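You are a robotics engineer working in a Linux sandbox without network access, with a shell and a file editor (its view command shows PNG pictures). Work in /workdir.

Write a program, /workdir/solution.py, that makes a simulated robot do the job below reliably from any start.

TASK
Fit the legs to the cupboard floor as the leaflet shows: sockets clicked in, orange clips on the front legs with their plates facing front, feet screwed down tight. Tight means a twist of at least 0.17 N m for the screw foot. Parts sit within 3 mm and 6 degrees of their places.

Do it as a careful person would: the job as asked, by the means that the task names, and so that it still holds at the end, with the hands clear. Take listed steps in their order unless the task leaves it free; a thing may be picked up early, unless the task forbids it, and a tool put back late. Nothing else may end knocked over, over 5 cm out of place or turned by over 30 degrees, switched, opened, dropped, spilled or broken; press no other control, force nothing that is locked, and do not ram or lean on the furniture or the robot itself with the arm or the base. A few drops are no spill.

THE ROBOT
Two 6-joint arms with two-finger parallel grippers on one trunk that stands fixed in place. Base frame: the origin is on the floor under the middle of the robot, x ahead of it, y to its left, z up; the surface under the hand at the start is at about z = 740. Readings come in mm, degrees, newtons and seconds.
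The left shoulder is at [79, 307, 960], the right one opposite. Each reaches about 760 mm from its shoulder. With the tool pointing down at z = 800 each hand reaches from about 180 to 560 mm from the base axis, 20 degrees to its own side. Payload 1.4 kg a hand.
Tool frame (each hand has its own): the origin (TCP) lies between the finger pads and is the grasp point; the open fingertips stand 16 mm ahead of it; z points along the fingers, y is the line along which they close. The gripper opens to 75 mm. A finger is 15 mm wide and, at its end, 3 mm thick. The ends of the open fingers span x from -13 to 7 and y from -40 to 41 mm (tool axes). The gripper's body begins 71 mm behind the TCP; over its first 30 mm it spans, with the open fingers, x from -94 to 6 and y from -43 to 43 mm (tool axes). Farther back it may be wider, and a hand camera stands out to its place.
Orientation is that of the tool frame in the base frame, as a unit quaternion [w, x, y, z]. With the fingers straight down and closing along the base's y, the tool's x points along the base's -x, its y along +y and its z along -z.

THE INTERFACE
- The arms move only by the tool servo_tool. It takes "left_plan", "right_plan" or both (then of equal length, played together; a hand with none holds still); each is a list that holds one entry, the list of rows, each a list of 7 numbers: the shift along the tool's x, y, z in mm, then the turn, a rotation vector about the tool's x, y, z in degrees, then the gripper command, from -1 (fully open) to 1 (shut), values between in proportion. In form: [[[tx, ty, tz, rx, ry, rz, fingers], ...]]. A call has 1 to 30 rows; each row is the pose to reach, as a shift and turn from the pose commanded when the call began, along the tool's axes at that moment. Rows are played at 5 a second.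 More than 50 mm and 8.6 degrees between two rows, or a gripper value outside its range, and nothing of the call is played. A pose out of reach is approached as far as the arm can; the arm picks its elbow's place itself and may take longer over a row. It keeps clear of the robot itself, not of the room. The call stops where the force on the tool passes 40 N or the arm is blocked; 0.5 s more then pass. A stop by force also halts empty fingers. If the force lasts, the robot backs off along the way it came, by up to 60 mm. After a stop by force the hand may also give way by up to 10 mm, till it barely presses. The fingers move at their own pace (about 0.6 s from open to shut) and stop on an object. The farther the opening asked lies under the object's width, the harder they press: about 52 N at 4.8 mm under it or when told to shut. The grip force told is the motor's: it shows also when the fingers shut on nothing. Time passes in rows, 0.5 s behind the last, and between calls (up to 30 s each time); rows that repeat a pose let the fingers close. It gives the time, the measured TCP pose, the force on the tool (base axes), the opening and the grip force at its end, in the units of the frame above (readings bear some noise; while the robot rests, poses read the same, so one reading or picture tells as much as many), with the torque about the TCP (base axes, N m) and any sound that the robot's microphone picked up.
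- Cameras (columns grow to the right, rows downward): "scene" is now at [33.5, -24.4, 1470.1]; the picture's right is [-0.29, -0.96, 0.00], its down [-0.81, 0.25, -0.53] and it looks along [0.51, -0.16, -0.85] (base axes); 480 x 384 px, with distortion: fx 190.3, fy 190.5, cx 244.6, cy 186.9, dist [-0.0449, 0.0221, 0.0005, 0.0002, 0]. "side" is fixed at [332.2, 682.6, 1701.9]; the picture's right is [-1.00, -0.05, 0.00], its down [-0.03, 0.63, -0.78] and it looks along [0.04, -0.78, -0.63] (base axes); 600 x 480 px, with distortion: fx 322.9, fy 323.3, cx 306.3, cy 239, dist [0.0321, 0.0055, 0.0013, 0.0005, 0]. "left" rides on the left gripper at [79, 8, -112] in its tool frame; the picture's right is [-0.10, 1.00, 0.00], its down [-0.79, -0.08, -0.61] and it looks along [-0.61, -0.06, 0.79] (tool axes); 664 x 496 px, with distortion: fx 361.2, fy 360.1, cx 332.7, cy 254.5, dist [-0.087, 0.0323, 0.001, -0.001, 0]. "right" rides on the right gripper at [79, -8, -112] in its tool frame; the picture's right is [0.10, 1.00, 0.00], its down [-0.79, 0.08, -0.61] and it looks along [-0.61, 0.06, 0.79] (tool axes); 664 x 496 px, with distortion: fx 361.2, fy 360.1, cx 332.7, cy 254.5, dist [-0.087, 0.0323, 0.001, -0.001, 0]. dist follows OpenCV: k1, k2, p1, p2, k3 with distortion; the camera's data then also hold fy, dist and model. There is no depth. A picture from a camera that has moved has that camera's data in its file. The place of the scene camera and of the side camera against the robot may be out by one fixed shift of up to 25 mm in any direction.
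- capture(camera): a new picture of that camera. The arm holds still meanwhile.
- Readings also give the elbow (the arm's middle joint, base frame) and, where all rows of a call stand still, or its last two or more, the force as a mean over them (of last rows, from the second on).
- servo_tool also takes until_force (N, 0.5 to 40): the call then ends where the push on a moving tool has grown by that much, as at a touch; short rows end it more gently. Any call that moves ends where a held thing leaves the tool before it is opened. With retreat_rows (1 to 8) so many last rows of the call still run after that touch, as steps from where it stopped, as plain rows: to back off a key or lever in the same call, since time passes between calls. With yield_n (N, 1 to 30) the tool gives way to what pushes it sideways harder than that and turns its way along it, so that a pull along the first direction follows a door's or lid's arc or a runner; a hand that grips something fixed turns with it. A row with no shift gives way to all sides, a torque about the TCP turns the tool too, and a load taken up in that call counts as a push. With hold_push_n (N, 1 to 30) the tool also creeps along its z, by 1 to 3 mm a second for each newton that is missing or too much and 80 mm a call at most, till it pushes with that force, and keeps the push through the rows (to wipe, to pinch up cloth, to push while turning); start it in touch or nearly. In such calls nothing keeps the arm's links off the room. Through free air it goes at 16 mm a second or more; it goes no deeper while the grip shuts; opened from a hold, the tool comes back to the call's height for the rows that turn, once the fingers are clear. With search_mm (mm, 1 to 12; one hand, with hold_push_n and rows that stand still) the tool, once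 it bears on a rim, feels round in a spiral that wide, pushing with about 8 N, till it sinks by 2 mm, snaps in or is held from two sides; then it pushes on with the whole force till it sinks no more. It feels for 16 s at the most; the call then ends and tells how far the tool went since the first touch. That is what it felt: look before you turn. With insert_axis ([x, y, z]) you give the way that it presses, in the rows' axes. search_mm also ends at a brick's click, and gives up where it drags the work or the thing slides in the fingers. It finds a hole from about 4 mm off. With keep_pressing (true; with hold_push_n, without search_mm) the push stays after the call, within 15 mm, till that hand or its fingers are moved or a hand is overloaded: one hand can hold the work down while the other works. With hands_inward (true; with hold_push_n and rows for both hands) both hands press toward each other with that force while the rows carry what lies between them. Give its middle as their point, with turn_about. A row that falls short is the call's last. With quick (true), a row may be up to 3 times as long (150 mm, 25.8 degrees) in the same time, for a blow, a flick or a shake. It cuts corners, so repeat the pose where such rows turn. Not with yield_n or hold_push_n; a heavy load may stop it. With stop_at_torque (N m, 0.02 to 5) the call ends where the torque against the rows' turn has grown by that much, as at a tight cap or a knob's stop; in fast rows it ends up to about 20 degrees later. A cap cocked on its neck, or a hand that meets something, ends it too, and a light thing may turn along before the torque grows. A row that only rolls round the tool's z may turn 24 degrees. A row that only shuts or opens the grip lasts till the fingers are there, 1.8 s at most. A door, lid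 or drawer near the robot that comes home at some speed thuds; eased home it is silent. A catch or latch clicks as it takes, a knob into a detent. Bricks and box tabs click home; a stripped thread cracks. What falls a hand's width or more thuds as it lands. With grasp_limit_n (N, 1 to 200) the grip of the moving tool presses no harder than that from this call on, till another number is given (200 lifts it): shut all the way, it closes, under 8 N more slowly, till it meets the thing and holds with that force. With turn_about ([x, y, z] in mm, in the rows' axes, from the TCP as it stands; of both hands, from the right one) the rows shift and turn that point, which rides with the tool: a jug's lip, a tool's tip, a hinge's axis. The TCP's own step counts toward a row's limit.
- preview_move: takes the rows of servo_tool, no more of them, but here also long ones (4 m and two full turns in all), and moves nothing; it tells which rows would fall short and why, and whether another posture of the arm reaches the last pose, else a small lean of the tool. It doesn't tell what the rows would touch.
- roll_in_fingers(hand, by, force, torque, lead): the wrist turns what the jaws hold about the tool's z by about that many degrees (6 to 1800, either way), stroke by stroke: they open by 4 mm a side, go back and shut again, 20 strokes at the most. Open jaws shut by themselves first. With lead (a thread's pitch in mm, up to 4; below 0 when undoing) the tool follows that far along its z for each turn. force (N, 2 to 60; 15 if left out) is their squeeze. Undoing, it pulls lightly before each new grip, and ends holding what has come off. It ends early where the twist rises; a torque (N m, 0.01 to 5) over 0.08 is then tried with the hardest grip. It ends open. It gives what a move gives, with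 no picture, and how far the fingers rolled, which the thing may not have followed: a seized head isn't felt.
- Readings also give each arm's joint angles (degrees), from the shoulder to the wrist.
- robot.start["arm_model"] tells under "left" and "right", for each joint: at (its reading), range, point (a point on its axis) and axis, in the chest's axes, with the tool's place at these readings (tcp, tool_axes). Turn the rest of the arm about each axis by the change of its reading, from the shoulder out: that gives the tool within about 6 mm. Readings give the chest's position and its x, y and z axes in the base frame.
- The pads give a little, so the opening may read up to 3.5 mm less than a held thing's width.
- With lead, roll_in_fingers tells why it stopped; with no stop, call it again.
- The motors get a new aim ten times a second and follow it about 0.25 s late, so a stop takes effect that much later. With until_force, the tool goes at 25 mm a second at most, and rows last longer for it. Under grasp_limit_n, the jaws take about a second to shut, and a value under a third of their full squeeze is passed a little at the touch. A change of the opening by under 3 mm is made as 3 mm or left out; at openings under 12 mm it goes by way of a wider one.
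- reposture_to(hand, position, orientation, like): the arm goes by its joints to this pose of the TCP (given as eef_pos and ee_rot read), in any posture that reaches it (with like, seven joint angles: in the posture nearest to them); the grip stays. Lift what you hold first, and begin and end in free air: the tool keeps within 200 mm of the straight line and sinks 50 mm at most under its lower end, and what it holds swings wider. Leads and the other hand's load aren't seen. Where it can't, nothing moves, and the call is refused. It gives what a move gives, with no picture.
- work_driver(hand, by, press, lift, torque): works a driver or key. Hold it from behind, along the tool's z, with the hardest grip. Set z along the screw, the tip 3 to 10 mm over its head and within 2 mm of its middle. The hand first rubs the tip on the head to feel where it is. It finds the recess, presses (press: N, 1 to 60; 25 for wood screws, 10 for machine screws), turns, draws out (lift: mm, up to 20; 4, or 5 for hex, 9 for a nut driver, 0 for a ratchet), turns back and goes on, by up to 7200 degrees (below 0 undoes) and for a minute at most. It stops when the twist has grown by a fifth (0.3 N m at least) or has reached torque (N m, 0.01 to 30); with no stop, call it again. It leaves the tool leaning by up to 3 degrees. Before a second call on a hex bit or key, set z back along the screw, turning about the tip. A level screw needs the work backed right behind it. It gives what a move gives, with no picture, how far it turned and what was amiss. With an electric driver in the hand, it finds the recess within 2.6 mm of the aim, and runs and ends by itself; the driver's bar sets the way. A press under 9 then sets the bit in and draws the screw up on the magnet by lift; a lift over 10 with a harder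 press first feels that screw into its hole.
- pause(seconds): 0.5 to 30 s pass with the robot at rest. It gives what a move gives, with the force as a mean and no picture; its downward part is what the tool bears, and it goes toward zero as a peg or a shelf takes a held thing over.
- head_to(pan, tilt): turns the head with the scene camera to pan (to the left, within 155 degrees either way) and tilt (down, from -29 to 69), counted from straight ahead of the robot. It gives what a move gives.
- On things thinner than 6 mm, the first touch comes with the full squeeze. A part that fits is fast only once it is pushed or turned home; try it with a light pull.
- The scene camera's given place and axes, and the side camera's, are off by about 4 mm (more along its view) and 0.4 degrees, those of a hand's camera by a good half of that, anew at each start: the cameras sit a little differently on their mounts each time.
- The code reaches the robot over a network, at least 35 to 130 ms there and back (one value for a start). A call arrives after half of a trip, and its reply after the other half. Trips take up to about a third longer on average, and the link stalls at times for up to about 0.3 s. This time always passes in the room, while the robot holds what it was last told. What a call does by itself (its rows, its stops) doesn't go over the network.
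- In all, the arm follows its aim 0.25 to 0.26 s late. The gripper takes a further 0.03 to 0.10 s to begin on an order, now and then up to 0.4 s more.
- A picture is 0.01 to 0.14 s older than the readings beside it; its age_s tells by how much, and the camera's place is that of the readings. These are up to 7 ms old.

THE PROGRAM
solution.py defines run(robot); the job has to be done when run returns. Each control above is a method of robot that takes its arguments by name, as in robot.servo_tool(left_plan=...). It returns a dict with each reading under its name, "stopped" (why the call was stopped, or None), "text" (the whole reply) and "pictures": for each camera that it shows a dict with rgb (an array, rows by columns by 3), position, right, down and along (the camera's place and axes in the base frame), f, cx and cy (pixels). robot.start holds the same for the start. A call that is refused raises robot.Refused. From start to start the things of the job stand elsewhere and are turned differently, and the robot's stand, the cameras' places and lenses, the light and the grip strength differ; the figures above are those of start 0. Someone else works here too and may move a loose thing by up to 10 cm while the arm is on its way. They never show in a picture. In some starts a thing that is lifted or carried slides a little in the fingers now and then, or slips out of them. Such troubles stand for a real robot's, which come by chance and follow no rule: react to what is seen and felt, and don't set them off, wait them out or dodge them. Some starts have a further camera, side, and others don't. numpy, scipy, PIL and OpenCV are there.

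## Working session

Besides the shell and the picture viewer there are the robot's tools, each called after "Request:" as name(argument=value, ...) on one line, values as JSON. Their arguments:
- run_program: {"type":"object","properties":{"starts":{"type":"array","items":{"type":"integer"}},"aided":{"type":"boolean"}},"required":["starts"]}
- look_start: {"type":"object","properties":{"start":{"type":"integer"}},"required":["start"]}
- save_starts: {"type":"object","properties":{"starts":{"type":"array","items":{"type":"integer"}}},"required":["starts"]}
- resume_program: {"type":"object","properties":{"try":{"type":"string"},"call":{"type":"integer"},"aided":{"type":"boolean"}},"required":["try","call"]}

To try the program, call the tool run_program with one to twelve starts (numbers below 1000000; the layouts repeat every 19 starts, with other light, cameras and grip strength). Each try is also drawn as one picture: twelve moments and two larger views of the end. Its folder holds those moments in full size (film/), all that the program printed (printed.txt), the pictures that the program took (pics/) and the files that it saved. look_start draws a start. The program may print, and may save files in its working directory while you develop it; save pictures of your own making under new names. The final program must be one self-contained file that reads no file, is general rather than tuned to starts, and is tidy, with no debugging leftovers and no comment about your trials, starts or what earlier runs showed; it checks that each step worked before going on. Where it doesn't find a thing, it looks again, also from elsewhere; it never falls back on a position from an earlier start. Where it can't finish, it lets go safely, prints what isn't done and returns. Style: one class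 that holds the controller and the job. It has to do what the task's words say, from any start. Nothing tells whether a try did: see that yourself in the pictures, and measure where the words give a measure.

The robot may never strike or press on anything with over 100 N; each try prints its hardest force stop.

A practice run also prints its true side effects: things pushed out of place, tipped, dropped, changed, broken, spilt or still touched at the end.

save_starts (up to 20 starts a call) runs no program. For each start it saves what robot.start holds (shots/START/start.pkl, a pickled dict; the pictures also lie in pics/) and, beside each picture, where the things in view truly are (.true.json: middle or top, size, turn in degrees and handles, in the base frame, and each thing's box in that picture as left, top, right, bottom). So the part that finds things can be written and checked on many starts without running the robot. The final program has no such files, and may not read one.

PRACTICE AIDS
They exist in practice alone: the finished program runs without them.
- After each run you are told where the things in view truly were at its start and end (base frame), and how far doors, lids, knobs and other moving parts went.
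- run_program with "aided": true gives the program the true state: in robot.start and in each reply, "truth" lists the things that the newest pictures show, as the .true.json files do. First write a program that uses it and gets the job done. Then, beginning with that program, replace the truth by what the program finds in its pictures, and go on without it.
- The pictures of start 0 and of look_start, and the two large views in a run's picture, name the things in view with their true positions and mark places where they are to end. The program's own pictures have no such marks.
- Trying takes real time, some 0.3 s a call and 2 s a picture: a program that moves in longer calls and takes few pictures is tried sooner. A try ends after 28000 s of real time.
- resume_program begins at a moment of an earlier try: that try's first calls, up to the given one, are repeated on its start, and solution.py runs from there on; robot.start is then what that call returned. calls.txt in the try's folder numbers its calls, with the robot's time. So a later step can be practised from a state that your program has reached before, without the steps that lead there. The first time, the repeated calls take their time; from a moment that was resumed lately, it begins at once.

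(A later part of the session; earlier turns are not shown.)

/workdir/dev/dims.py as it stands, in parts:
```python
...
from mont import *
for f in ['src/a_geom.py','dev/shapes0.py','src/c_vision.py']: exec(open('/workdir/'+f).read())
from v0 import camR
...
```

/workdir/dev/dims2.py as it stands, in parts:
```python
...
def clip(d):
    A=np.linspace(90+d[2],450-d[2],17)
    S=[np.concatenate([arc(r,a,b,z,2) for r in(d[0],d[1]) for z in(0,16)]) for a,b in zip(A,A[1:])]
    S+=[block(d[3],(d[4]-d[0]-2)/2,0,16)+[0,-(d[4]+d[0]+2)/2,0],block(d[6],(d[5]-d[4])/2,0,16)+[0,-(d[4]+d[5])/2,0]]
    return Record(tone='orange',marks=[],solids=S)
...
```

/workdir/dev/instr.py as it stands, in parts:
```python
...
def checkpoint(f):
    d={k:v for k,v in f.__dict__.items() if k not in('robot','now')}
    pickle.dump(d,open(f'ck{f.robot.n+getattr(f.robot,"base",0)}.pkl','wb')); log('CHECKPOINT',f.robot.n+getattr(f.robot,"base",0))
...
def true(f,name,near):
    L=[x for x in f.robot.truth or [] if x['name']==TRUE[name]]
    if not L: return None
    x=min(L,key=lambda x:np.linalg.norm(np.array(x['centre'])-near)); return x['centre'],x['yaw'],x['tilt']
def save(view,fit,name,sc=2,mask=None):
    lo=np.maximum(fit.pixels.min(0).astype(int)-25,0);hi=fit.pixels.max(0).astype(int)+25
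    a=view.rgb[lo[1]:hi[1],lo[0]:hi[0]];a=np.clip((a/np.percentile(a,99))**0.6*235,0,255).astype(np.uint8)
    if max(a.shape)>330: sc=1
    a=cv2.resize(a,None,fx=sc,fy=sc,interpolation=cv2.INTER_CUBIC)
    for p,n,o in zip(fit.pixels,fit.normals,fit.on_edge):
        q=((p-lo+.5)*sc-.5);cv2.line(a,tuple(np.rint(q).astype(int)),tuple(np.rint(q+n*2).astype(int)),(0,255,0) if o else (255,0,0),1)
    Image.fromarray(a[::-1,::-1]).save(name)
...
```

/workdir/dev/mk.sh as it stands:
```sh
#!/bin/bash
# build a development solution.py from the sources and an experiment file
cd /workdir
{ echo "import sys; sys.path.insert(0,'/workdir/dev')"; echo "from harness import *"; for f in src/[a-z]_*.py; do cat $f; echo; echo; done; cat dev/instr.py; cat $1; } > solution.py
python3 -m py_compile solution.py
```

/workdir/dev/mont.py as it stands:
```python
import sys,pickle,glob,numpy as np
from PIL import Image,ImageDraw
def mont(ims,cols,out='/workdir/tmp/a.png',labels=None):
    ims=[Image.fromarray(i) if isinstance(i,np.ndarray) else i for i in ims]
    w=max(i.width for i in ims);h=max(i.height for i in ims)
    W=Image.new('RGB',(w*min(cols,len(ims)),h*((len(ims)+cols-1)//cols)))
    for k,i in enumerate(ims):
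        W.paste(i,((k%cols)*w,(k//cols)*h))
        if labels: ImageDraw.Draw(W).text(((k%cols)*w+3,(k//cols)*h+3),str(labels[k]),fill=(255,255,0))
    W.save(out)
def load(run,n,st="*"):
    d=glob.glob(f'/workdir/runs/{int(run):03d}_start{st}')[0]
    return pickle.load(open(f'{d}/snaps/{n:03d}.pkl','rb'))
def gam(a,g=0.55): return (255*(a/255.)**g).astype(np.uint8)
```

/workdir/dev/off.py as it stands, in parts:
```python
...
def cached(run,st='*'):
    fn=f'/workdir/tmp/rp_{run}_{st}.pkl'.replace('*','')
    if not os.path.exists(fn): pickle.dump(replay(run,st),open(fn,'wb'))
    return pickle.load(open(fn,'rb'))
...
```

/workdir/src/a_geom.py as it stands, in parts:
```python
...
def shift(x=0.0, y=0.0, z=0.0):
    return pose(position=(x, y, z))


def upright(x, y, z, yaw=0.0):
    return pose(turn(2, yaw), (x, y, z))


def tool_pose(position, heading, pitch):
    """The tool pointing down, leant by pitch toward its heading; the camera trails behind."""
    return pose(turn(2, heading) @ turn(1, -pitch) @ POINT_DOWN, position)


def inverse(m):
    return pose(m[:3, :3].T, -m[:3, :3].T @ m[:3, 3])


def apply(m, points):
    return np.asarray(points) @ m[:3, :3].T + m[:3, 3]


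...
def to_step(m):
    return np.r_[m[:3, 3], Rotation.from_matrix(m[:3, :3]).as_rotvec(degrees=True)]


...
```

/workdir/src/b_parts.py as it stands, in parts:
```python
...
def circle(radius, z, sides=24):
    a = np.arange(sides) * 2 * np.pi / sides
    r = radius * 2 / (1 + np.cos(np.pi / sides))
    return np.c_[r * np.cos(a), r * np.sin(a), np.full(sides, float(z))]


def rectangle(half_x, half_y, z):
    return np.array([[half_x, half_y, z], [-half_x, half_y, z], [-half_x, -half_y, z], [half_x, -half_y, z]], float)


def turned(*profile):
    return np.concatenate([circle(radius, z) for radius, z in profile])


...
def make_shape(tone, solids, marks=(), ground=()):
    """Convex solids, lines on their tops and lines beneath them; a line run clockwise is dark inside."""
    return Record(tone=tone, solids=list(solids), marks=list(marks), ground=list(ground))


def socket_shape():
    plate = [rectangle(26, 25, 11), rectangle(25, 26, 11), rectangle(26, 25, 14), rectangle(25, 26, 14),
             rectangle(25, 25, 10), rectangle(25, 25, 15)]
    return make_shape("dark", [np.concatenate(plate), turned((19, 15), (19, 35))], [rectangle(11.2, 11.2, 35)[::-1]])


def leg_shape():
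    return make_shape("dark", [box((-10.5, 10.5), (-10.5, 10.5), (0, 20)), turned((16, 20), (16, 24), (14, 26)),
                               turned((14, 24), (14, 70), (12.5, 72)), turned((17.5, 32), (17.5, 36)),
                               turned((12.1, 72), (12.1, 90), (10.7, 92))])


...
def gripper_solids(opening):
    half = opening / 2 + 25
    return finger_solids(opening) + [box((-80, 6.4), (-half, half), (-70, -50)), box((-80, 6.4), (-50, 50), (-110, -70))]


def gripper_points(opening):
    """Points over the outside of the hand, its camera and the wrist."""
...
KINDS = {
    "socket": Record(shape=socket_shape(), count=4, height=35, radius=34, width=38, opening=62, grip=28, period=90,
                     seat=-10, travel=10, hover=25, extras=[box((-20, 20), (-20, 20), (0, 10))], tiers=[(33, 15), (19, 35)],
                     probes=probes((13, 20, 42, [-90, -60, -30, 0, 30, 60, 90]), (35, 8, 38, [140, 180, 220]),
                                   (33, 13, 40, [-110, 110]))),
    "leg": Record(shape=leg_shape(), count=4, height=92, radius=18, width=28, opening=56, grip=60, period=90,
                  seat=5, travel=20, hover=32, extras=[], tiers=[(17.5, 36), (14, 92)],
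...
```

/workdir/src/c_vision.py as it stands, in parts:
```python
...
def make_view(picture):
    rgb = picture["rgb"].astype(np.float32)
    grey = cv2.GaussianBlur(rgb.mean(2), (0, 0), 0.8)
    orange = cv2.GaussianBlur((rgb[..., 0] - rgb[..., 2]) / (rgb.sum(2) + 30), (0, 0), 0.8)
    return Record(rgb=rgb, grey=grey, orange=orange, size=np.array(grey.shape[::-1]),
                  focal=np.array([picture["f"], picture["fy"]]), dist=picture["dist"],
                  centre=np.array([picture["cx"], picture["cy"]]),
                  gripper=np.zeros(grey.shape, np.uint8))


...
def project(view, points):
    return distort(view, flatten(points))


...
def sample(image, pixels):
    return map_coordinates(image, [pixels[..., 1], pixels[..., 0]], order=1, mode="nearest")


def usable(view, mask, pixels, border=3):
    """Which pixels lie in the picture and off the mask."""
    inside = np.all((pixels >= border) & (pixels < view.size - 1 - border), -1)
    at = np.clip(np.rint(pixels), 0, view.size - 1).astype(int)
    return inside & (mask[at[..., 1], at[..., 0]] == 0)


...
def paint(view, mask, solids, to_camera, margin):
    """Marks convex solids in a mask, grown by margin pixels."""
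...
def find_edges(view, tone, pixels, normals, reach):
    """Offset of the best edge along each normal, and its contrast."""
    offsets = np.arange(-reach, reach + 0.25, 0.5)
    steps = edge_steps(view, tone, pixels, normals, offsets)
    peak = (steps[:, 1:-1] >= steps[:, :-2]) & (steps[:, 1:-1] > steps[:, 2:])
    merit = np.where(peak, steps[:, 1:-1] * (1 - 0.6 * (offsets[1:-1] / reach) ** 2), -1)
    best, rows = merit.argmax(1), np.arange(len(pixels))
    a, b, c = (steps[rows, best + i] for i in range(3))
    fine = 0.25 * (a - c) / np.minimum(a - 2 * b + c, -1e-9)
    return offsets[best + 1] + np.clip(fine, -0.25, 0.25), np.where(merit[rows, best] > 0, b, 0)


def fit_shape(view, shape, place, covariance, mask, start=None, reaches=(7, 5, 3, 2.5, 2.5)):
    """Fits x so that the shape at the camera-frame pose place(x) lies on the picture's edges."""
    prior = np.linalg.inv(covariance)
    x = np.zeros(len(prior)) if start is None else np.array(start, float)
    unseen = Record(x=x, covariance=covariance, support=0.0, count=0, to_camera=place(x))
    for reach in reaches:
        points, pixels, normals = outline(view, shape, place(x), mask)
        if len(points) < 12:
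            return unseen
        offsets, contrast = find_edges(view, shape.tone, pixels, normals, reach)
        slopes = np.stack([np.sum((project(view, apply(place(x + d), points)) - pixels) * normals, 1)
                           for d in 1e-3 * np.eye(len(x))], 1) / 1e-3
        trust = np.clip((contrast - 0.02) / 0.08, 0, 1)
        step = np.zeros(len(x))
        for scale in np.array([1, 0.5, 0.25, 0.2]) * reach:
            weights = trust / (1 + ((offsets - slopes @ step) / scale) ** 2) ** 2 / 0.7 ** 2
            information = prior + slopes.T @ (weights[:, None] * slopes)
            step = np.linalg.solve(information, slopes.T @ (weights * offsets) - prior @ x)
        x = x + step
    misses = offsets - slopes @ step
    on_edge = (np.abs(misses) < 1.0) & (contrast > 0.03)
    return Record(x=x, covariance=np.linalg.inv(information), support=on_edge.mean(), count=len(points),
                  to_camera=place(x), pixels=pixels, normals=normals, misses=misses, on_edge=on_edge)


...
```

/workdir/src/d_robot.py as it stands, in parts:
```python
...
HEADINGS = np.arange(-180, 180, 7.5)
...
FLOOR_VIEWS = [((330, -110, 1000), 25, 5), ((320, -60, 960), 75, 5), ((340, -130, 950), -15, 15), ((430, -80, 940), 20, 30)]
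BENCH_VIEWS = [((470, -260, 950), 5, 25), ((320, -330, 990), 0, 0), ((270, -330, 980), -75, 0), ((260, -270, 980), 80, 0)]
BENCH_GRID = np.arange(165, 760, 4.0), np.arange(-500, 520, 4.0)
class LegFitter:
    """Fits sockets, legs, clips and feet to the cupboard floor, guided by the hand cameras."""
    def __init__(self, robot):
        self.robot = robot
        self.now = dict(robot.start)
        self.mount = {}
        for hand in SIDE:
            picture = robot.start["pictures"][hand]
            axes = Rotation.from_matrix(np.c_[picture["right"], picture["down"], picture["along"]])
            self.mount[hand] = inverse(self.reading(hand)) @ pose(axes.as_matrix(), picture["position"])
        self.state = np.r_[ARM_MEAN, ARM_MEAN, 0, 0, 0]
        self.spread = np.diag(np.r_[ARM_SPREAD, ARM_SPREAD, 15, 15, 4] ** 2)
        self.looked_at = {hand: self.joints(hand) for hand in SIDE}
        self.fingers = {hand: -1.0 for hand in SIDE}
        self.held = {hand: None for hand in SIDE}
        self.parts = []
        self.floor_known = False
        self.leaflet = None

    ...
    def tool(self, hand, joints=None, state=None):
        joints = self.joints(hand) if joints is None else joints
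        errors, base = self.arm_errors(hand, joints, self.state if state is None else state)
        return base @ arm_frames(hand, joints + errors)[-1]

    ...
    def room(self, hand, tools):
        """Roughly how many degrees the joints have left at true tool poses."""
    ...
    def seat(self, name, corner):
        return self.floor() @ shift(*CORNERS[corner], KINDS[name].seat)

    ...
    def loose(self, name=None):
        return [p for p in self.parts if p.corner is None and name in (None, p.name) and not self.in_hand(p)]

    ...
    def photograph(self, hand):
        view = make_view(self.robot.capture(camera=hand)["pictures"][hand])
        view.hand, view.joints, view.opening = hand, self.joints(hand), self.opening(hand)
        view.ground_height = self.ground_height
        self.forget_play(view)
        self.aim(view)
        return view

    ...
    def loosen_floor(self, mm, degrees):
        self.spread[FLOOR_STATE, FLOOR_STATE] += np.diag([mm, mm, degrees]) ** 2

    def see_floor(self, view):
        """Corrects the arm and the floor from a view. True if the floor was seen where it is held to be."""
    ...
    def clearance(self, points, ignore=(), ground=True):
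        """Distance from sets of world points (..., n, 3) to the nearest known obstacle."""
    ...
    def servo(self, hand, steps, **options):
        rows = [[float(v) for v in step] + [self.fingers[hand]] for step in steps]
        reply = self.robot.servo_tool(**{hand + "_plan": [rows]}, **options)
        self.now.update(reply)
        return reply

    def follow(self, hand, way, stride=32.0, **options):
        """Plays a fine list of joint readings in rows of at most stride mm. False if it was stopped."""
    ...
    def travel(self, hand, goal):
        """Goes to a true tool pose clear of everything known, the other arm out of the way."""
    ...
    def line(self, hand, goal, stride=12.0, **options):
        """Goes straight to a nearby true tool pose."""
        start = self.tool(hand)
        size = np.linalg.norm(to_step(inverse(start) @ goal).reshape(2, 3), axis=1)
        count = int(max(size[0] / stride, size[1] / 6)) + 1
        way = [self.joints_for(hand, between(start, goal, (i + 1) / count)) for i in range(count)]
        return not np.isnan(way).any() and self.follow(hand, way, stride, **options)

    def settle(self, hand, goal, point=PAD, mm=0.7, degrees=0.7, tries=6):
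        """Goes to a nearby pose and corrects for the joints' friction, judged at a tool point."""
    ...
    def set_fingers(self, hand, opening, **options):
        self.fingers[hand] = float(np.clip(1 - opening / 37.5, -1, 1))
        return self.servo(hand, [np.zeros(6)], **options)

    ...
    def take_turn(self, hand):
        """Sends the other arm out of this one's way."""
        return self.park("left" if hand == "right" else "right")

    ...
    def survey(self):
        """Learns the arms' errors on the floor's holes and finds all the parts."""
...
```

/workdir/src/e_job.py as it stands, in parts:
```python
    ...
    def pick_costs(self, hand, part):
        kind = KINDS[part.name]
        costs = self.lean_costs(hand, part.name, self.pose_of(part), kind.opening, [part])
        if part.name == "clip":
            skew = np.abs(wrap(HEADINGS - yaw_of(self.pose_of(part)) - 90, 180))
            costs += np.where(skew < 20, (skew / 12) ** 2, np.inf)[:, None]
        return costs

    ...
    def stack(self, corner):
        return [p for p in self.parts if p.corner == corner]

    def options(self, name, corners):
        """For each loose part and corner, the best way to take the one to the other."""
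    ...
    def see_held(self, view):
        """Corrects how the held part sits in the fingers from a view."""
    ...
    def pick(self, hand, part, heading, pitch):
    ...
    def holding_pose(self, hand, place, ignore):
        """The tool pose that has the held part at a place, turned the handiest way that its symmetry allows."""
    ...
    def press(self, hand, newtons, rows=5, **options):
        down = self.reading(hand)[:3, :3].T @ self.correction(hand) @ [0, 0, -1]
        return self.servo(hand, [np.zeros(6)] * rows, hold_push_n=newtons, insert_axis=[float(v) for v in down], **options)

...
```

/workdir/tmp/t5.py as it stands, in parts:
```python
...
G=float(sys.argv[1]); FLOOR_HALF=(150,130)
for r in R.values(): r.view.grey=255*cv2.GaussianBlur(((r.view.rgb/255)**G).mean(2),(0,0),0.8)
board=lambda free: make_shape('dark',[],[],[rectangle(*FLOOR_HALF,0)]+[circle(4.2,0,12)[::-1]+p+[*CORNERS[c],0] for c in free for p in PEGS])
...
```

```bash
cd /workdir; python3 - <<'EOF'
p='src/c_vision.py'; s=open(p).read()
s=s.replace("""    return Record(rgb=rgb, grey=grey, orange=orange,""","""    light = cv2.GaussianBlur(((rgb / 255) ** 2.2).mean(2), (0, 0), 0.8)
    return Record(rgb=rgb, grey=grey, light=light, orange=orange,""")
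s=s.replace("""    best, rows = merit.argmax(1), np.arange(len(pixels))
    a, b, c = (steps[rows, best + i] for i in range(3))
    fine = 0.25 * (a - c) / np.minimum(a - 2 * b + c, -1e-9)
    return offsets[best + 1] + np.clip(fine, -0.25, 0.25), np.where(merit[rows, best] > 0, b, 0)
""","""    best, rows = merit.argmax(1), np.arange(len(pixels))
    found, contrast = offsets[best + 1], np.where(merit[rows, best] > 0, steps[rows, best + 1], 0)
    near = found[:, None] + np.arange(-2, 3.1, 0.5)
    # Blur spreads light, not grey levels, so the edge's exact place is read in linear light.
    profile = sample(view.orange if tone == "orange" else view.light, pixels[:, None] + near[..., None] * normals[:, None])
    steps = profile[:, 4:] - profile[:, :-4]
    best = steps[:, 1:-1].argmax(1)
    a, b, c = (steps[rows, best + i] for i in range(3))
    fine = 0.25 * (a - c) / np.minimum(a - 2 * b + c, -1e-9)
    return near[rows, best + 3] + np.clip(fine, -0.25, 0.25), contrast
""")
open(p,'w').write(s)
s=open('tmp/t5.py').read()
s=s.replace("r.view.grey=255*","r.view.light=")
open('tmp/t5.py','w').write(s)
EOF
python3 tmp/t5.py 2.2
```

```text
21 1.0 0.0 socket 0.74 [ 0.46  0.03  0.1   0.12 -0.06  0.28] 0.07
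22 1.0 -0.0 socket 0.84 [-0.33 -0.29  0.31  0.49  0.31  0.01] 0.06
27 1.0 -0.01 socket 0.84 [ 0.83  1.14 -1.04  0.47 -0.22 -0.08] 0.01
28 1.0 -0.01 socket 0.85 [ 0.83  1.28 -1.36  0.33 -0.29 -0.13] 0.05
28 1.0 -0.01 socket 0.77 [-1.44 -0.13  0.47  0.22  0.2   0.05] -0.02
33 1.0 0.0 socket 0.82 [-0.72 -1.89  0.62 -0.15 -0.   -0.83] -0.04
34 1.0 0.0 socket 0.84 [ 0.19 -0.02  0.03  0.32  0.17 -0.31] 0.02
[25.81, 9.98, 15.25, 1.1, 18.9, 35.39, 11.55, 0.34] [0.91, 0.9, 0.98, 0.98, 0.83, 0.79, 0.84, 0.89, 0.94, 0.9, 0.88]
```

View /workdir/tmp/a.png

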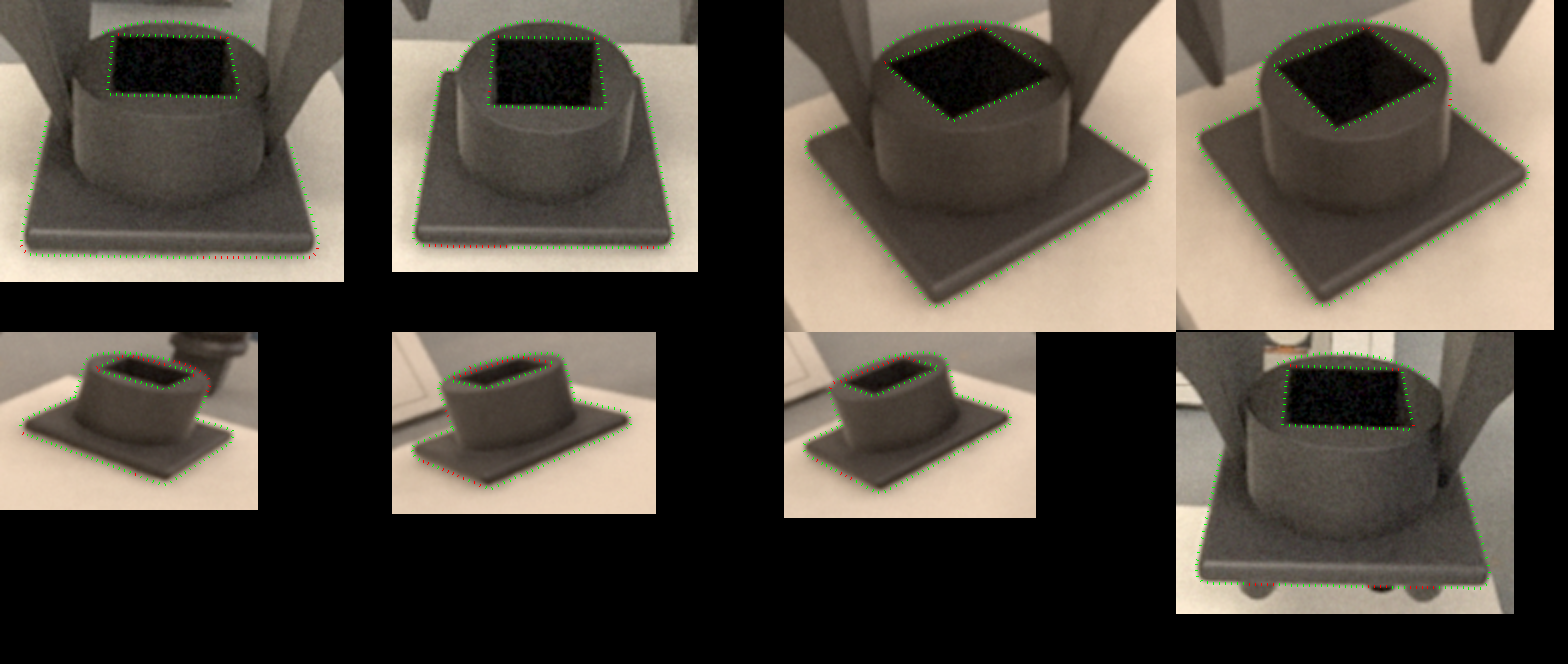

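```bash
cd /workdir; cat > tmp/t6.py <<'EOF'
exec(open('/workdir/dev/off.py').read())
np.set_printoptions(precision=2)
R=cached(10)
for n in (1,2,9,10):
    r=R[n];v=r.view
    for name,a,b in [('back',[-100,130,0],[100,130,0]),('side',[150,-50,0],[150,100,0]),('side',[-150,-50,0],[-150,100,0])]:
        a,b=np.array(a,float),np.array(b,float);pts=a+(b-a)*np.linspace(0,1,200)[:,None]
        px=project(v,apply(r.floor,pts));t=project(v,apply(r.floor,pts+(b-a)*.001))-px;nn=np.c_[t[:,1],-t[:,0]];nn/=np.linalg.norm(nn,axis=1,keepdims=True)
        if ((project(v,apply(r.floor,pts*.99))-px)*nn).sum()<0: nn=-nn
        ok=usable(v,r.mask,px,10)
        if ok.sum()<50: continue
        o=np.arange(-4,4.1,1);g=v.rgb.mean(2)
        P=sample(g,px[ok,None]+o[:,None]*nn[ok,None]).mean(0);L=(P/255)**2.2
        print(n,name,P[[0,-1]].round(),np.diff(P)/(P[-1]-P[0]),np.diff(L)/(L[-1]-L[0]))
EOF
python3 tmp/t6.py
```

```text
1 back [ 92. 172.] [-0.02 -0.    0.22  0.48  0.29  0.04 -0.01 -0.  ] [-0.01 -0.    0.16  0.46  0.36  0.06 -0.01 -0.  ]
1 side [ 65. 151.] [-0.03 -0.01  0.21  0.47  0.31  0.05 -0.01 -0.  ] [-0.02 -0.    0.13  0.43  0.4   0.08 -0.01 -0.01]
1 side [ 87. 182.] [-0.02  0.01  0.27  0.47  0.25  0.03 -0.01  0.  ] [-0.01  0.01  0.19  0.46  0.32  0.04 -0.01  0.  ]
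2 back [ 99. 188.] [-0.02 -0.01  0.18  0.47  0.33  0.06 -0.01  0.  ] [-0.01 -0.01  0.13  0.43  0.39  0.08 -0.01  0.  ]
2 side [ 89. 185.] [-0.02 -0.02  0.18  0.47  0.33  0.06 -0.01 -0.  ] [-0.01 -0.01  0.12  0.43  0.41  0.08 -0.01 -0.01]
9 back [ 75. 143.] [-0.02  0.05  0.25  0.38  0.26  0.08  0.01 -0.01] [-0.01  0.03  0.18  0.37  0.31  0.11  0.01 -0.01]
9 side [ 73. 151.] [ 0.01  0.12  0.31  0.34  0.18  0.04 -0.   -0.  ] [ 0.01  0.08  0.26  0.37  0.23  0.05 -0.   -0.  ]
9 side [ 46. 126.] [0.09 0.09 0.12 0.24 0.27 0.15 0.03 0.  ] [0.05 0.05 0.09 0.22 0.33 0.21 0.05 0.  ]
10 back [ 83. 159.] [-0.02  0.01  0.14  0.34  0.34  0.16  0.03 -0.01] [-0.01  0.    0.1   0.29  0.38  0.21  0.04 -0.01]
10 side [ 82. 159.] [-0.01  0.02  0.15  0.33  0.33  0.15  0.03 -0.01] [-0.    0.01  0.1   0.29  0.37  0.2   0.04 -0.01]
10 side [ 69. 139.] [ 0.04  0.14  0.32  0.32  0.16  0.03 -0.   -0.  ] [ 0.02  0.1   0.27  0.37  0.21  0.04 -0.01 -0.  ]
```

```bash
cd /workdir; python3 - <<'EOF'
p='src/c_vision.py'; s=open(p).read()
s=s.replace("""    light = cv2.GaussianBlur(((rgb / 255) ** 2.2).mean(2), (0, 0), 0.8)
    return Record(rgb=rgb, grey=grey, light=light, orange=orange,""","""    return Record(rgb=rgb, grey=grey, orange=orange,""")
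i=s.index("    found, contrast = offsets[best + 1]"); j=s.index("\n\ndef fit_shape")
s=s[:i]+"""    a, b, c = (steps[rows, best + i] for i in range(3))
    fine = 0.25 * (a - c) / np.minimum(a - 2 * b + c, -1e-9)
    return offsets[best + 1] + np.clip(fine, -0.25, 0.25), np.where(merit[rows, best] > 0, b, 0)
"""+s[j:]
open(p,'w').write(s)
p='src/b_parts.py'; s=open(p).read()
i=s.index("    plate = [rectangle(26, 25, 11)"); j=s.index("\n\ndef leg_shape")
s=s[:i]+"""    plate = [rectangle(*half, z) for half in ((25.6, 24.6), (24.6, 25.6)) for z in (11, 13.9)]
    plate += [rectangle(24.6, 24.6, z) for z in (10, 14.9)]
    return make_shape("dark", [np.concatenate(plate), turned((18.65, 15), (18.65, 35))], [rectangle(11.27, 11.27, 35)[::-1]])
"""+s[j:]
open(p,'w').write(s)
EOF
cat > tmp/t7.py <<'EOF'
exec(open('/workdir/dev/off.py').read())
R=cached(10)
ims=[]
for n in range(1,9):
    v=R[n].view; c=project(v,apply(v.from_world,[230,-220,780]))
    print(n,c,v.camera[:3,3])
    if -30<c[0]<700 and -30<c[1]<520: ims.append(cv2.resize(gam(v.rgb,.7)[::-1,::-1],None,fx=.7,fy=.7))
mont(ims,3)
EOF
python3 tmp/t7.py
```

```text
1 [ 237.4 -183.4] [ 246.4 -152.3 1106. ]
2 [ 475.2 -375.9] [ 298.4 -143.8 1064.9]
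3 [ 118.1 -147.1] [ 231.8 -106.7 1037.2]
4 [-1383.1 -1450.4] [ 313.5 -127.5  997.5]
5 [ 2037.  -1444.6] [ 350.  -274.5 1018.2]
6 [482.1  -3. ] [ 236.7 -333.9 1103.1]
7 [339.7 -71.7] [ 237.9 -251.8 1094. ]
8 [366.7 150.7] [ 249.9 -345.2 1092.8]
```

View /workdir/tmp/a.png

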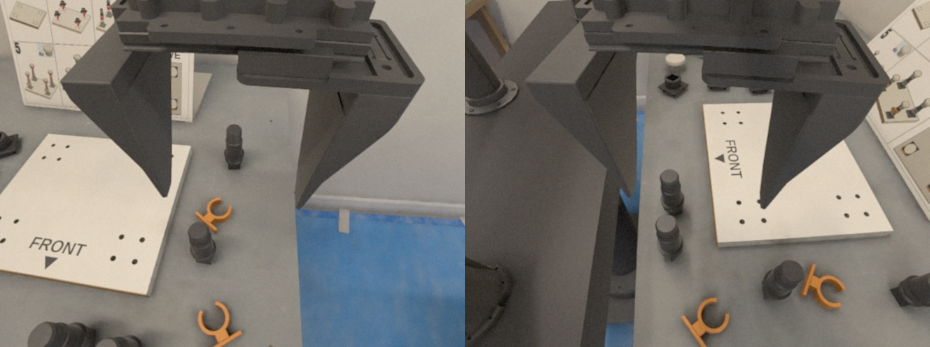

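```bash
cd /workdir; cat > tmp/t8.py <<'EOF'
exec(open('/workdir/dev/off.py').read())
S=pickle.load(open('/workdir/shots/13/start.pkl','rb')); f=LegFitter(Record(start=S)); v=make_view(S['pictures']['right'])
m=f.mount['right']; v.gripper=paint(v,v.gripper*0,gripper_solids(75),inverse(m),10)
G=np.array([(x,y,740.) for x in range(175,720,20) for y in range(-450,30,20)])
W=np.where((G[:,0]>620)|(G[:,1]>-80),.4,1)
pts=np.r_[circle(20,0,4),circle(14,92,4),circle(26,20,4)]
def cover(p,h,pi):
    T=tool_pose(p,h,pi); C=T@m
    u=usable(v,v.gripper,project(v,apply(inverse(C),G[:,None]+pts)),12).all(1)
    d=np.linalg.norm(G-C[:3,3],axis=1); return u*np.clip((600-d)/200,0,1)
C=[]
for x in range(240,520,40):
  for y in range(-420,-60,40):
    for z in (940,980):
      for h in range(-90,91,30):
        for pi in (-20,-10,0,10,20,30):
            T=tool_pose((x,y,z),h,pi)
            if f.room('right',T[None])[0]>10 and f.clearance(apply(T,gripper_points(75))[None])[0]>40: C.append(((x,y,z),h,pi))
V=np.array([cover(*c) for c in C]);print(len(C))
base=sum(cover(*c) for c in FLOOR_VIEWS)
sc=lambda t:((np.minimum(t,1)+.5*np.clip(t-1,0,1)+.1*np.clip(t-2,0,1))*W).sum(-1)
ch=[]
for k in range(5): ch.append(sc(base+V[ch].sum(0)+V).argmax())
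for it in range(3):
    for k in range(5): ch[k]=sc(base+V[ch[:k]+ch[k+1:]].sum(0)+V).argmax()
print([C[i] for i in ch])
t=(base+V[ch].sum(0)).reshape(-1,24)
for r in t[::-2]: print(''.join(str(min(9,int(a+.3))) for a in r[::-1]))
EOF
python3 tmp/t8.py
```

```text
3263
[((240, -260, 980), -30, 0), ((440, -380, 980), 90, -10), ((360, -380, 940), 60, 30), ((240, -300, 980), 30, 0), ((480, -180, 980), -30, 20)]
111000000000111111100000
011111111111233221100000
122211112122222222121110
122221122222322322222110
222311233332211222233221
333333311123221122232221
444233221223233233322332
223334323332233433223322
123344333344354443333222
222232234422334332232222
222232222233333321322222
222211122223333233222211
122211112123332333322222
122211112211111212222111
```

```bash
cd /workdir; cat > tmp/t9.py <<'EOF'
import json,glob,numpy as np
for st in range(19):
    things={}
    for fn in glob.glob(f'/workdir/shots/{st}/pics/*.true.json'):
        for x in json.load(open(fn))['things']: things[x['name'],tuple(x['centre'])]=x
    P=np.array([x['centre'][:2] for x in things.values() if x['name'] in('screw foot','leg socket')])
    O=[x for x in things.values() if x['name'] not in('screw foot','leg socket','cabinet leg','plinth clip','cupboard floor','cupboard legs leaflet')]
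    if st in(0,3): print([(x['name'],x['centre'],x['size'],x['yaw']) for x in O])
    print(st,'maxy',P[P[:,1].argmax()],[(x['name'][:8],[int(c) for c in x['centre'][:2]],int(x['yaw'])) for x in O if x['name'] in('star knob',) or 'leaflet' in x['name'] or 'jig' in x['name']])
EOF
python3 tmp/t9.py; python3 - <<'EOF'
import sys; sys.path.insert(0,'/workdir/dev')
from mont import *
mont([Image.open(f'/workdir/shots/{s}/pics/000_left.png').rotate(180).resize((498,372)) for s in (1,4,7,8,11,16)],3,labels=(1,4,7,8,11,16))
EOF
```

```text
[('star knob', [386.0, 390.0, 832.0], [36.0, 31.0, 23.0], -90.0)]
0 maxy [517. 264.] [('star kno', [386, 390], -90)]
1 maxy [442. 402.] []
2 maxy [436. 277.] [('star kno', [286, 390], -90)]
[('star knob', [336.0, 390.0, 832.0], [36.0, 31.0, 23.0], -90.0)]
3 maxy [522. 211.] [('star kno', [336, 390], -90)]
4 maxy [467. 439.] [('star kno', [286, 540], -90)]
5 maxy [458. 382.] []
6 maxy [526. 420.] [('star kno', [386, 540], -90)]
7 maxy [463. 431.] [('star kno', [286, 540], -90)]
8 maxy [508. 426.] [('star kno', [286, 540], -90)]
9 maxy [339. 303.] [('star kno', [386, 440], -90)]
10 maxy [535. 388.] [('star kno', [386, 540], -90)]
11 maxy [605. 396.] [('star kno', [386, 540], -90)]
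12 maxy [422. 270.] [('star kno', [336, 440], -90)]
13 maxy [362. 263.] [('star kno', [336, 440], -90)]
14 maxy [394. 318.] [('star kno', [286, 490], -90)]
15 maxy [265. 321.] [('star kno', [336, 490], -90)]
16 maxy [365. 387.] [('star kno', [436, 540], -90)]
17 maxy [593. 350.] [('star kno', [286, 490], -90)]
18 maxy [509. 345.] [('star kno', [436, 490], -90)]
```

View /workdir/tmp/a.png

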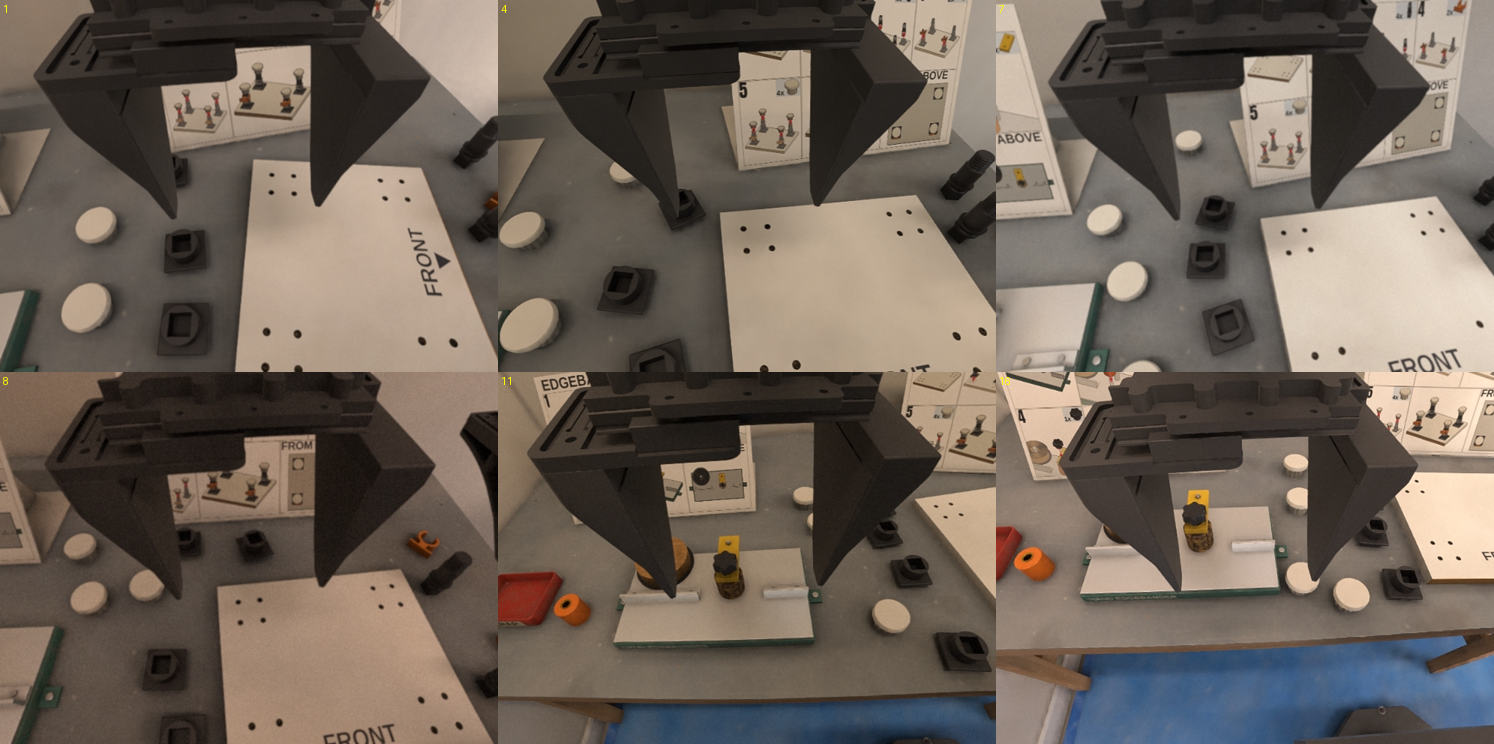

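```bash
cd /workdir; python3 - <<'EOF'
import pickle,numpy as np
f=open('runs/010_start13/calls.pkl','rb');C=[]
while True:
    try:C.append(pickle.load(f))
    except EOFError:break
print({k:v for k,v in C[66][2].items() if not k.startswith(('left_','right_','text','truth','chest'))})
p='src/d_robot.py'; s=open(p).read()
i=s.index("BENCH_VIEWS = "); j=s.index("\n",i)
s=s[:i]+"""BENCH_VIEWS = [((480, -180, 980), -30, 20), ((360, -380, 940), 60, 30), ((440, -380, 980), 90, -10),
               ((240, -300, 980), 30, 0), ((240, -260, 980), -30, 0)]"""+s[j:]
s=s.replace("""        self.now.update(reply)
        return reply
""","""        self.now.update(reply)
        self.sounds += [line for line in reply["text"].splitlines() if line.startswith("heard")]
        return reply
""").replace("        self.parts = []\n","        self.parts = []\n        self.sounds = []\n")
open(p,'w').write(s)
p='src/b_parts.py'; s=open(p).read()
s=s.replace("opening=56, grip=60","opening=56, grip=56")
open(p,'w').write(s)
EOF
cat > dev/x3.py <<'EOF'
def rel(f,hand,place,tag):
    part=f.held[hand]; P=f.tool(hand)@part.grasp; e=to_step(inverse(place)@P)
    log(tag,'rel seat',e,'true',true(f,part.name,P[:3,3]),true(f,'floor',P[:3,3]),'F',f.now[hand+'_contact_force'],'#',f.robot.n); return e
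def run(robot):
    f=LegFitter(Rec(robot)); f.survey(); checkpoint(f); corner=0
    for name,kind in KINDS.items():
        T=f.options(name,[corner])
        way=min(T.values(),key=lambda w:w.cost); hand=way.hand; part=way.part
        if name=='foot':
            hand='left'; way=min((Record(part=p,c=f.pick_costs(hand,p)[:,2]) for p in f.loose(name)),key=lambda w:w.c.min()); part=way.part; way.heading=HEADINGS[way.c.argmin()]; way.pitch=0
        f.take_turn(hand)
        if not f.pick(hand,part,way.heading,way.pitch): return
        spin=f.holding_pose(hand,f.seat(name,corner),f.stack(corner))
        place=lambda: f.seat(name,corner)@upright(0,0,0,spin)
        goal=lambda z: shift(z=z)@place()@inverse(part.grasp)
        def look(tag):
            v=f.photograph(hand); f.see_floor(v); save(v,LAST[0],f'floor{f.robot.pics}.png'); f.see_held(v); return rel(f,hand,place(),tag)
        f.travel(hand,goal(kind.travel+kind.hover)); look('hover')
        f.settle(hand,goal(kind.travel+5),apply(part.grasp,[0,0,0])); look('low')
        f.settle(hand,goal(kind.travel+2),apply(part.grasp,[0,0,0]),mm=.5); rel(f,hand,place(),'ready'); checkpoint(f)
        if name=='foot':
            f.line(hand,goal(0),1.5,until_force=6); look('touch'); checkpoint(f); return
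        f.sounds=[]
        for attempt in range(3):
            if attempt==1: f.press(hand,22,search_mm=3)
            else: f.line(hand,goal(-22),3,until_force=22)
            rel(f,hand,place(),'pressed'); f.loosen_floor(1,.3); e=look('seen')
            if f.sounds or e[2]<1.5: break
        f.set_fingers(hand,kind.width+14); f.held[hand]=None; part.corner=corner; part.pose=np.eye(4)
        f.line(hand,shift(z=kind.travel+25)@f.tool(hand))
        v=f.photograph(hand); f.see_floor(v); save(v,LAST[0],f'floor{f.robot.pics}.png'); log('after',true(f,name,place()[:3,3]),true(f,'floor',place()[:3,3]))
        checkpoint(f)
EOF
dev/mk.sh dev/x3.py
```

```text
{'stopped': 'stopped in row 5 (right hand): it sank and bears again, or is held from two sides; the commanded pose is now the measured one', 'clock': 101.4, "right joints allow a turn about the tool's z of": [90.0, -140.0], 'the right tool went since the first touch': [1.7, -1.4, -9.9], 'head pan, tilt': [-6.0, 59.9], 'heard': 'snap', 'stopped in row 5 (right hand)': 'it sank and bears again, or is held from two sides; the commanded pose is now the measured one', 'pictures': {}}
```

Request:
run_program(starts=[13,16], aided=true)

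```text
start 13: the program ran to its end; ended at 192 s after 132 calls; force stops 0; side effects: lg foot is still touched; picture: runs/011_start13/film.png
truly, at the start (base frame, mm): cupboard floor middle [429.0, -76.0, 749.0], turned -92.0 degrees; cabinet leg middle [230.0, -224.0, 786.0], turned -139.0 degrees; cabinet leg middle [235.0, -157.0, 786.0], turned -72.0 degrees; cabinet leg middle [356.0, -287.0, 786.0], turned -94.0 degrees; cabinet leg middle [527.0, -314.0, 786.0], turned -83.0 degrees; plinth clip middle [270.0, -315.0, 748.0], turned -56.0 degrees; plinth clip middle [422.0, -294.0, 748.0], turned -127.0 degrees; leg socket middle [244.0, 159.0, 757.0], turned -42.0 degrees; screw foot middle [252.0, 251.0, 756.0], turned -167.0 degrees; leg socket middle [350.0, 171.0, 757.0], turned -100.0 degrees; screw foot middle [362.0, 263.0, 756.0], turned -168.0 degrees; leg socket middle [443.0, 153.0, 757.0], turned -84.0 degrees; screw foot middle [550.0, 260.0, 756.0], turned -58.0 degrees; leg socket middle [528.0, 154.0, 757.0], turned -62.0 degrees; screw foot middle [442.0, 262.0, 756.0], turned 62.0 degrees; star knob middle [336.0, 440.0, 832.0], turned -90.0 degrees
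truly, at the end (base frame, mm): cupboard floor middle [426.0, -79.0, 749.0], turned -91.0 degrees; cabinet leg middle [230.0, -224.0, 786.0], turned -139.0 degrees; cabinet leg middle [235.0, -157.0, 786.0], turned -72.0 degrees; cabinet leg middle [356.0, -287.0, 786.0], turned -94.0 degrees; cabinet leg middle [352.0, 27.0, 809.0], turned -1.0 degrees; plinth clip middle [270.0, -315.0, 748.0], turned -56.0 degrees; plinth clip middle [344.0, 27.0, 807.0], turned -91.0 degrees; leg socket middle [244.0, 159.0, 757.0], turned -42.0 degrees; screw foot middle [252.0, 251.0, 756.0], turned -167.0 degrees; leg socket middle [350.0, 171.0, 757.0], turned -100.0 degrees; screw foot middle [351.0, 27.0, 864.0], turned 18.0 degrees; leg socket middle [352.0, 27.0, 765.0], turned -91.0 degrees; screw foot middle [442.0, 262.0, 756.0], turned 62.0 degrees; cupboard legs leaflet middle [744.0, -14.0, 873.0], turned -94.0 degrees

start 16: the program ran to its end; ended at 222 s after 153 calls; force stops 0; side effects: lg clip on the floor; lg foot is still touched; picture: runs/011_start16/film.png
truly, at the start (base frame, mm): cupboard floor middle [480.0, 24.0, 749.0], turned -93.0 degrees; cabinet leg middle [346.0, -190.0, 786.0], turned -81.0 degrees; cabinet leg middle [456.0, -179.0, 786.0], turned -87.0 degrees; cabinet leg middle [540.0, -172.0, 786.0], turned -75.0 degrees; cabinet leg middle [605.0, -210.0, 786.0], turned -100.0 degrees; plinth clip middle [435.0, -263.0, 748.0], turned -55.0 degrees; plinth clip middle [541.0, -241.0, 748.0], turned -111.0 degrees; leg socket middle [354.0, 229.0, 757.0], turned -96.0 degrees; screw foot middle [334.0, 321.0, 756.0], turned -86.0 degrees; leg socket middle [457.0, 245.0, 757.0], turned 171.0 degrees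; screw foot middle [365.0, 387.0, 756.0], turned 31.0 degrees; leg socket middle [539.0, 227.0, 757.0], turned -94.0 degrees; screw foot middle [532.0, 363.0, 756.0], turned 13.0 degrees; leg socket middle [658.0, 257.0, 757.0], turned -50.0 degrees; screw foot middle [637.0, 354.0, 756.0], turned -131.0 degrees; star knob middle [436.0, 540.0, 832.0], turned -90.0 degrees
truly, at the end (base frame, mm): cupboard floor middle [480.0, 24.0, 749.0], turned -93.0 degrees; cabinet leg middle [346.0, -190.0, 786.0], turned -81.0 degrees; cabinet leg middle [401.0, 102.0, 776.0], turned 61.0 degrees; cabinet leg middle [540.0, -172.0, 786.0], turned -75.0 degrees; cabinet leg middle [605.0, -210.0, 786.0], turned -100.0 degrees; plinth clip middle [321.0, 278.0, 8.0], turned 155.0 degrees; plinth clip middle [541.0, -241.0, 748.0], turned -111.0 degrees; leg socket middle [354.0, 229.0, 757.0], turned -96.0 degrees; screw foot middle [334.0, 321.0, 756.0], turned -86.0 degrees; leg socket middle [379.0, 64.0, 783.0], turned 151.0 degrees; screw foot middle [411.0, 132.0, 851.0], turned 13.0 degrees; leg socket middle [539.0, 227.0, 757.0], turned -94.0 degrees; screw foot middle [532.0, 363.0, 756.0], turned 13.0 degrees; leg socket middle [658.0, 257.0, 757.0], turned -50.0 degrees; screw foot middle [637.0, 354.0, 756.0], turned -131.0 degrees; cupboard legs leaflet middle [787.0, -12.0, 873.0], turned -94.0 degrees
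```

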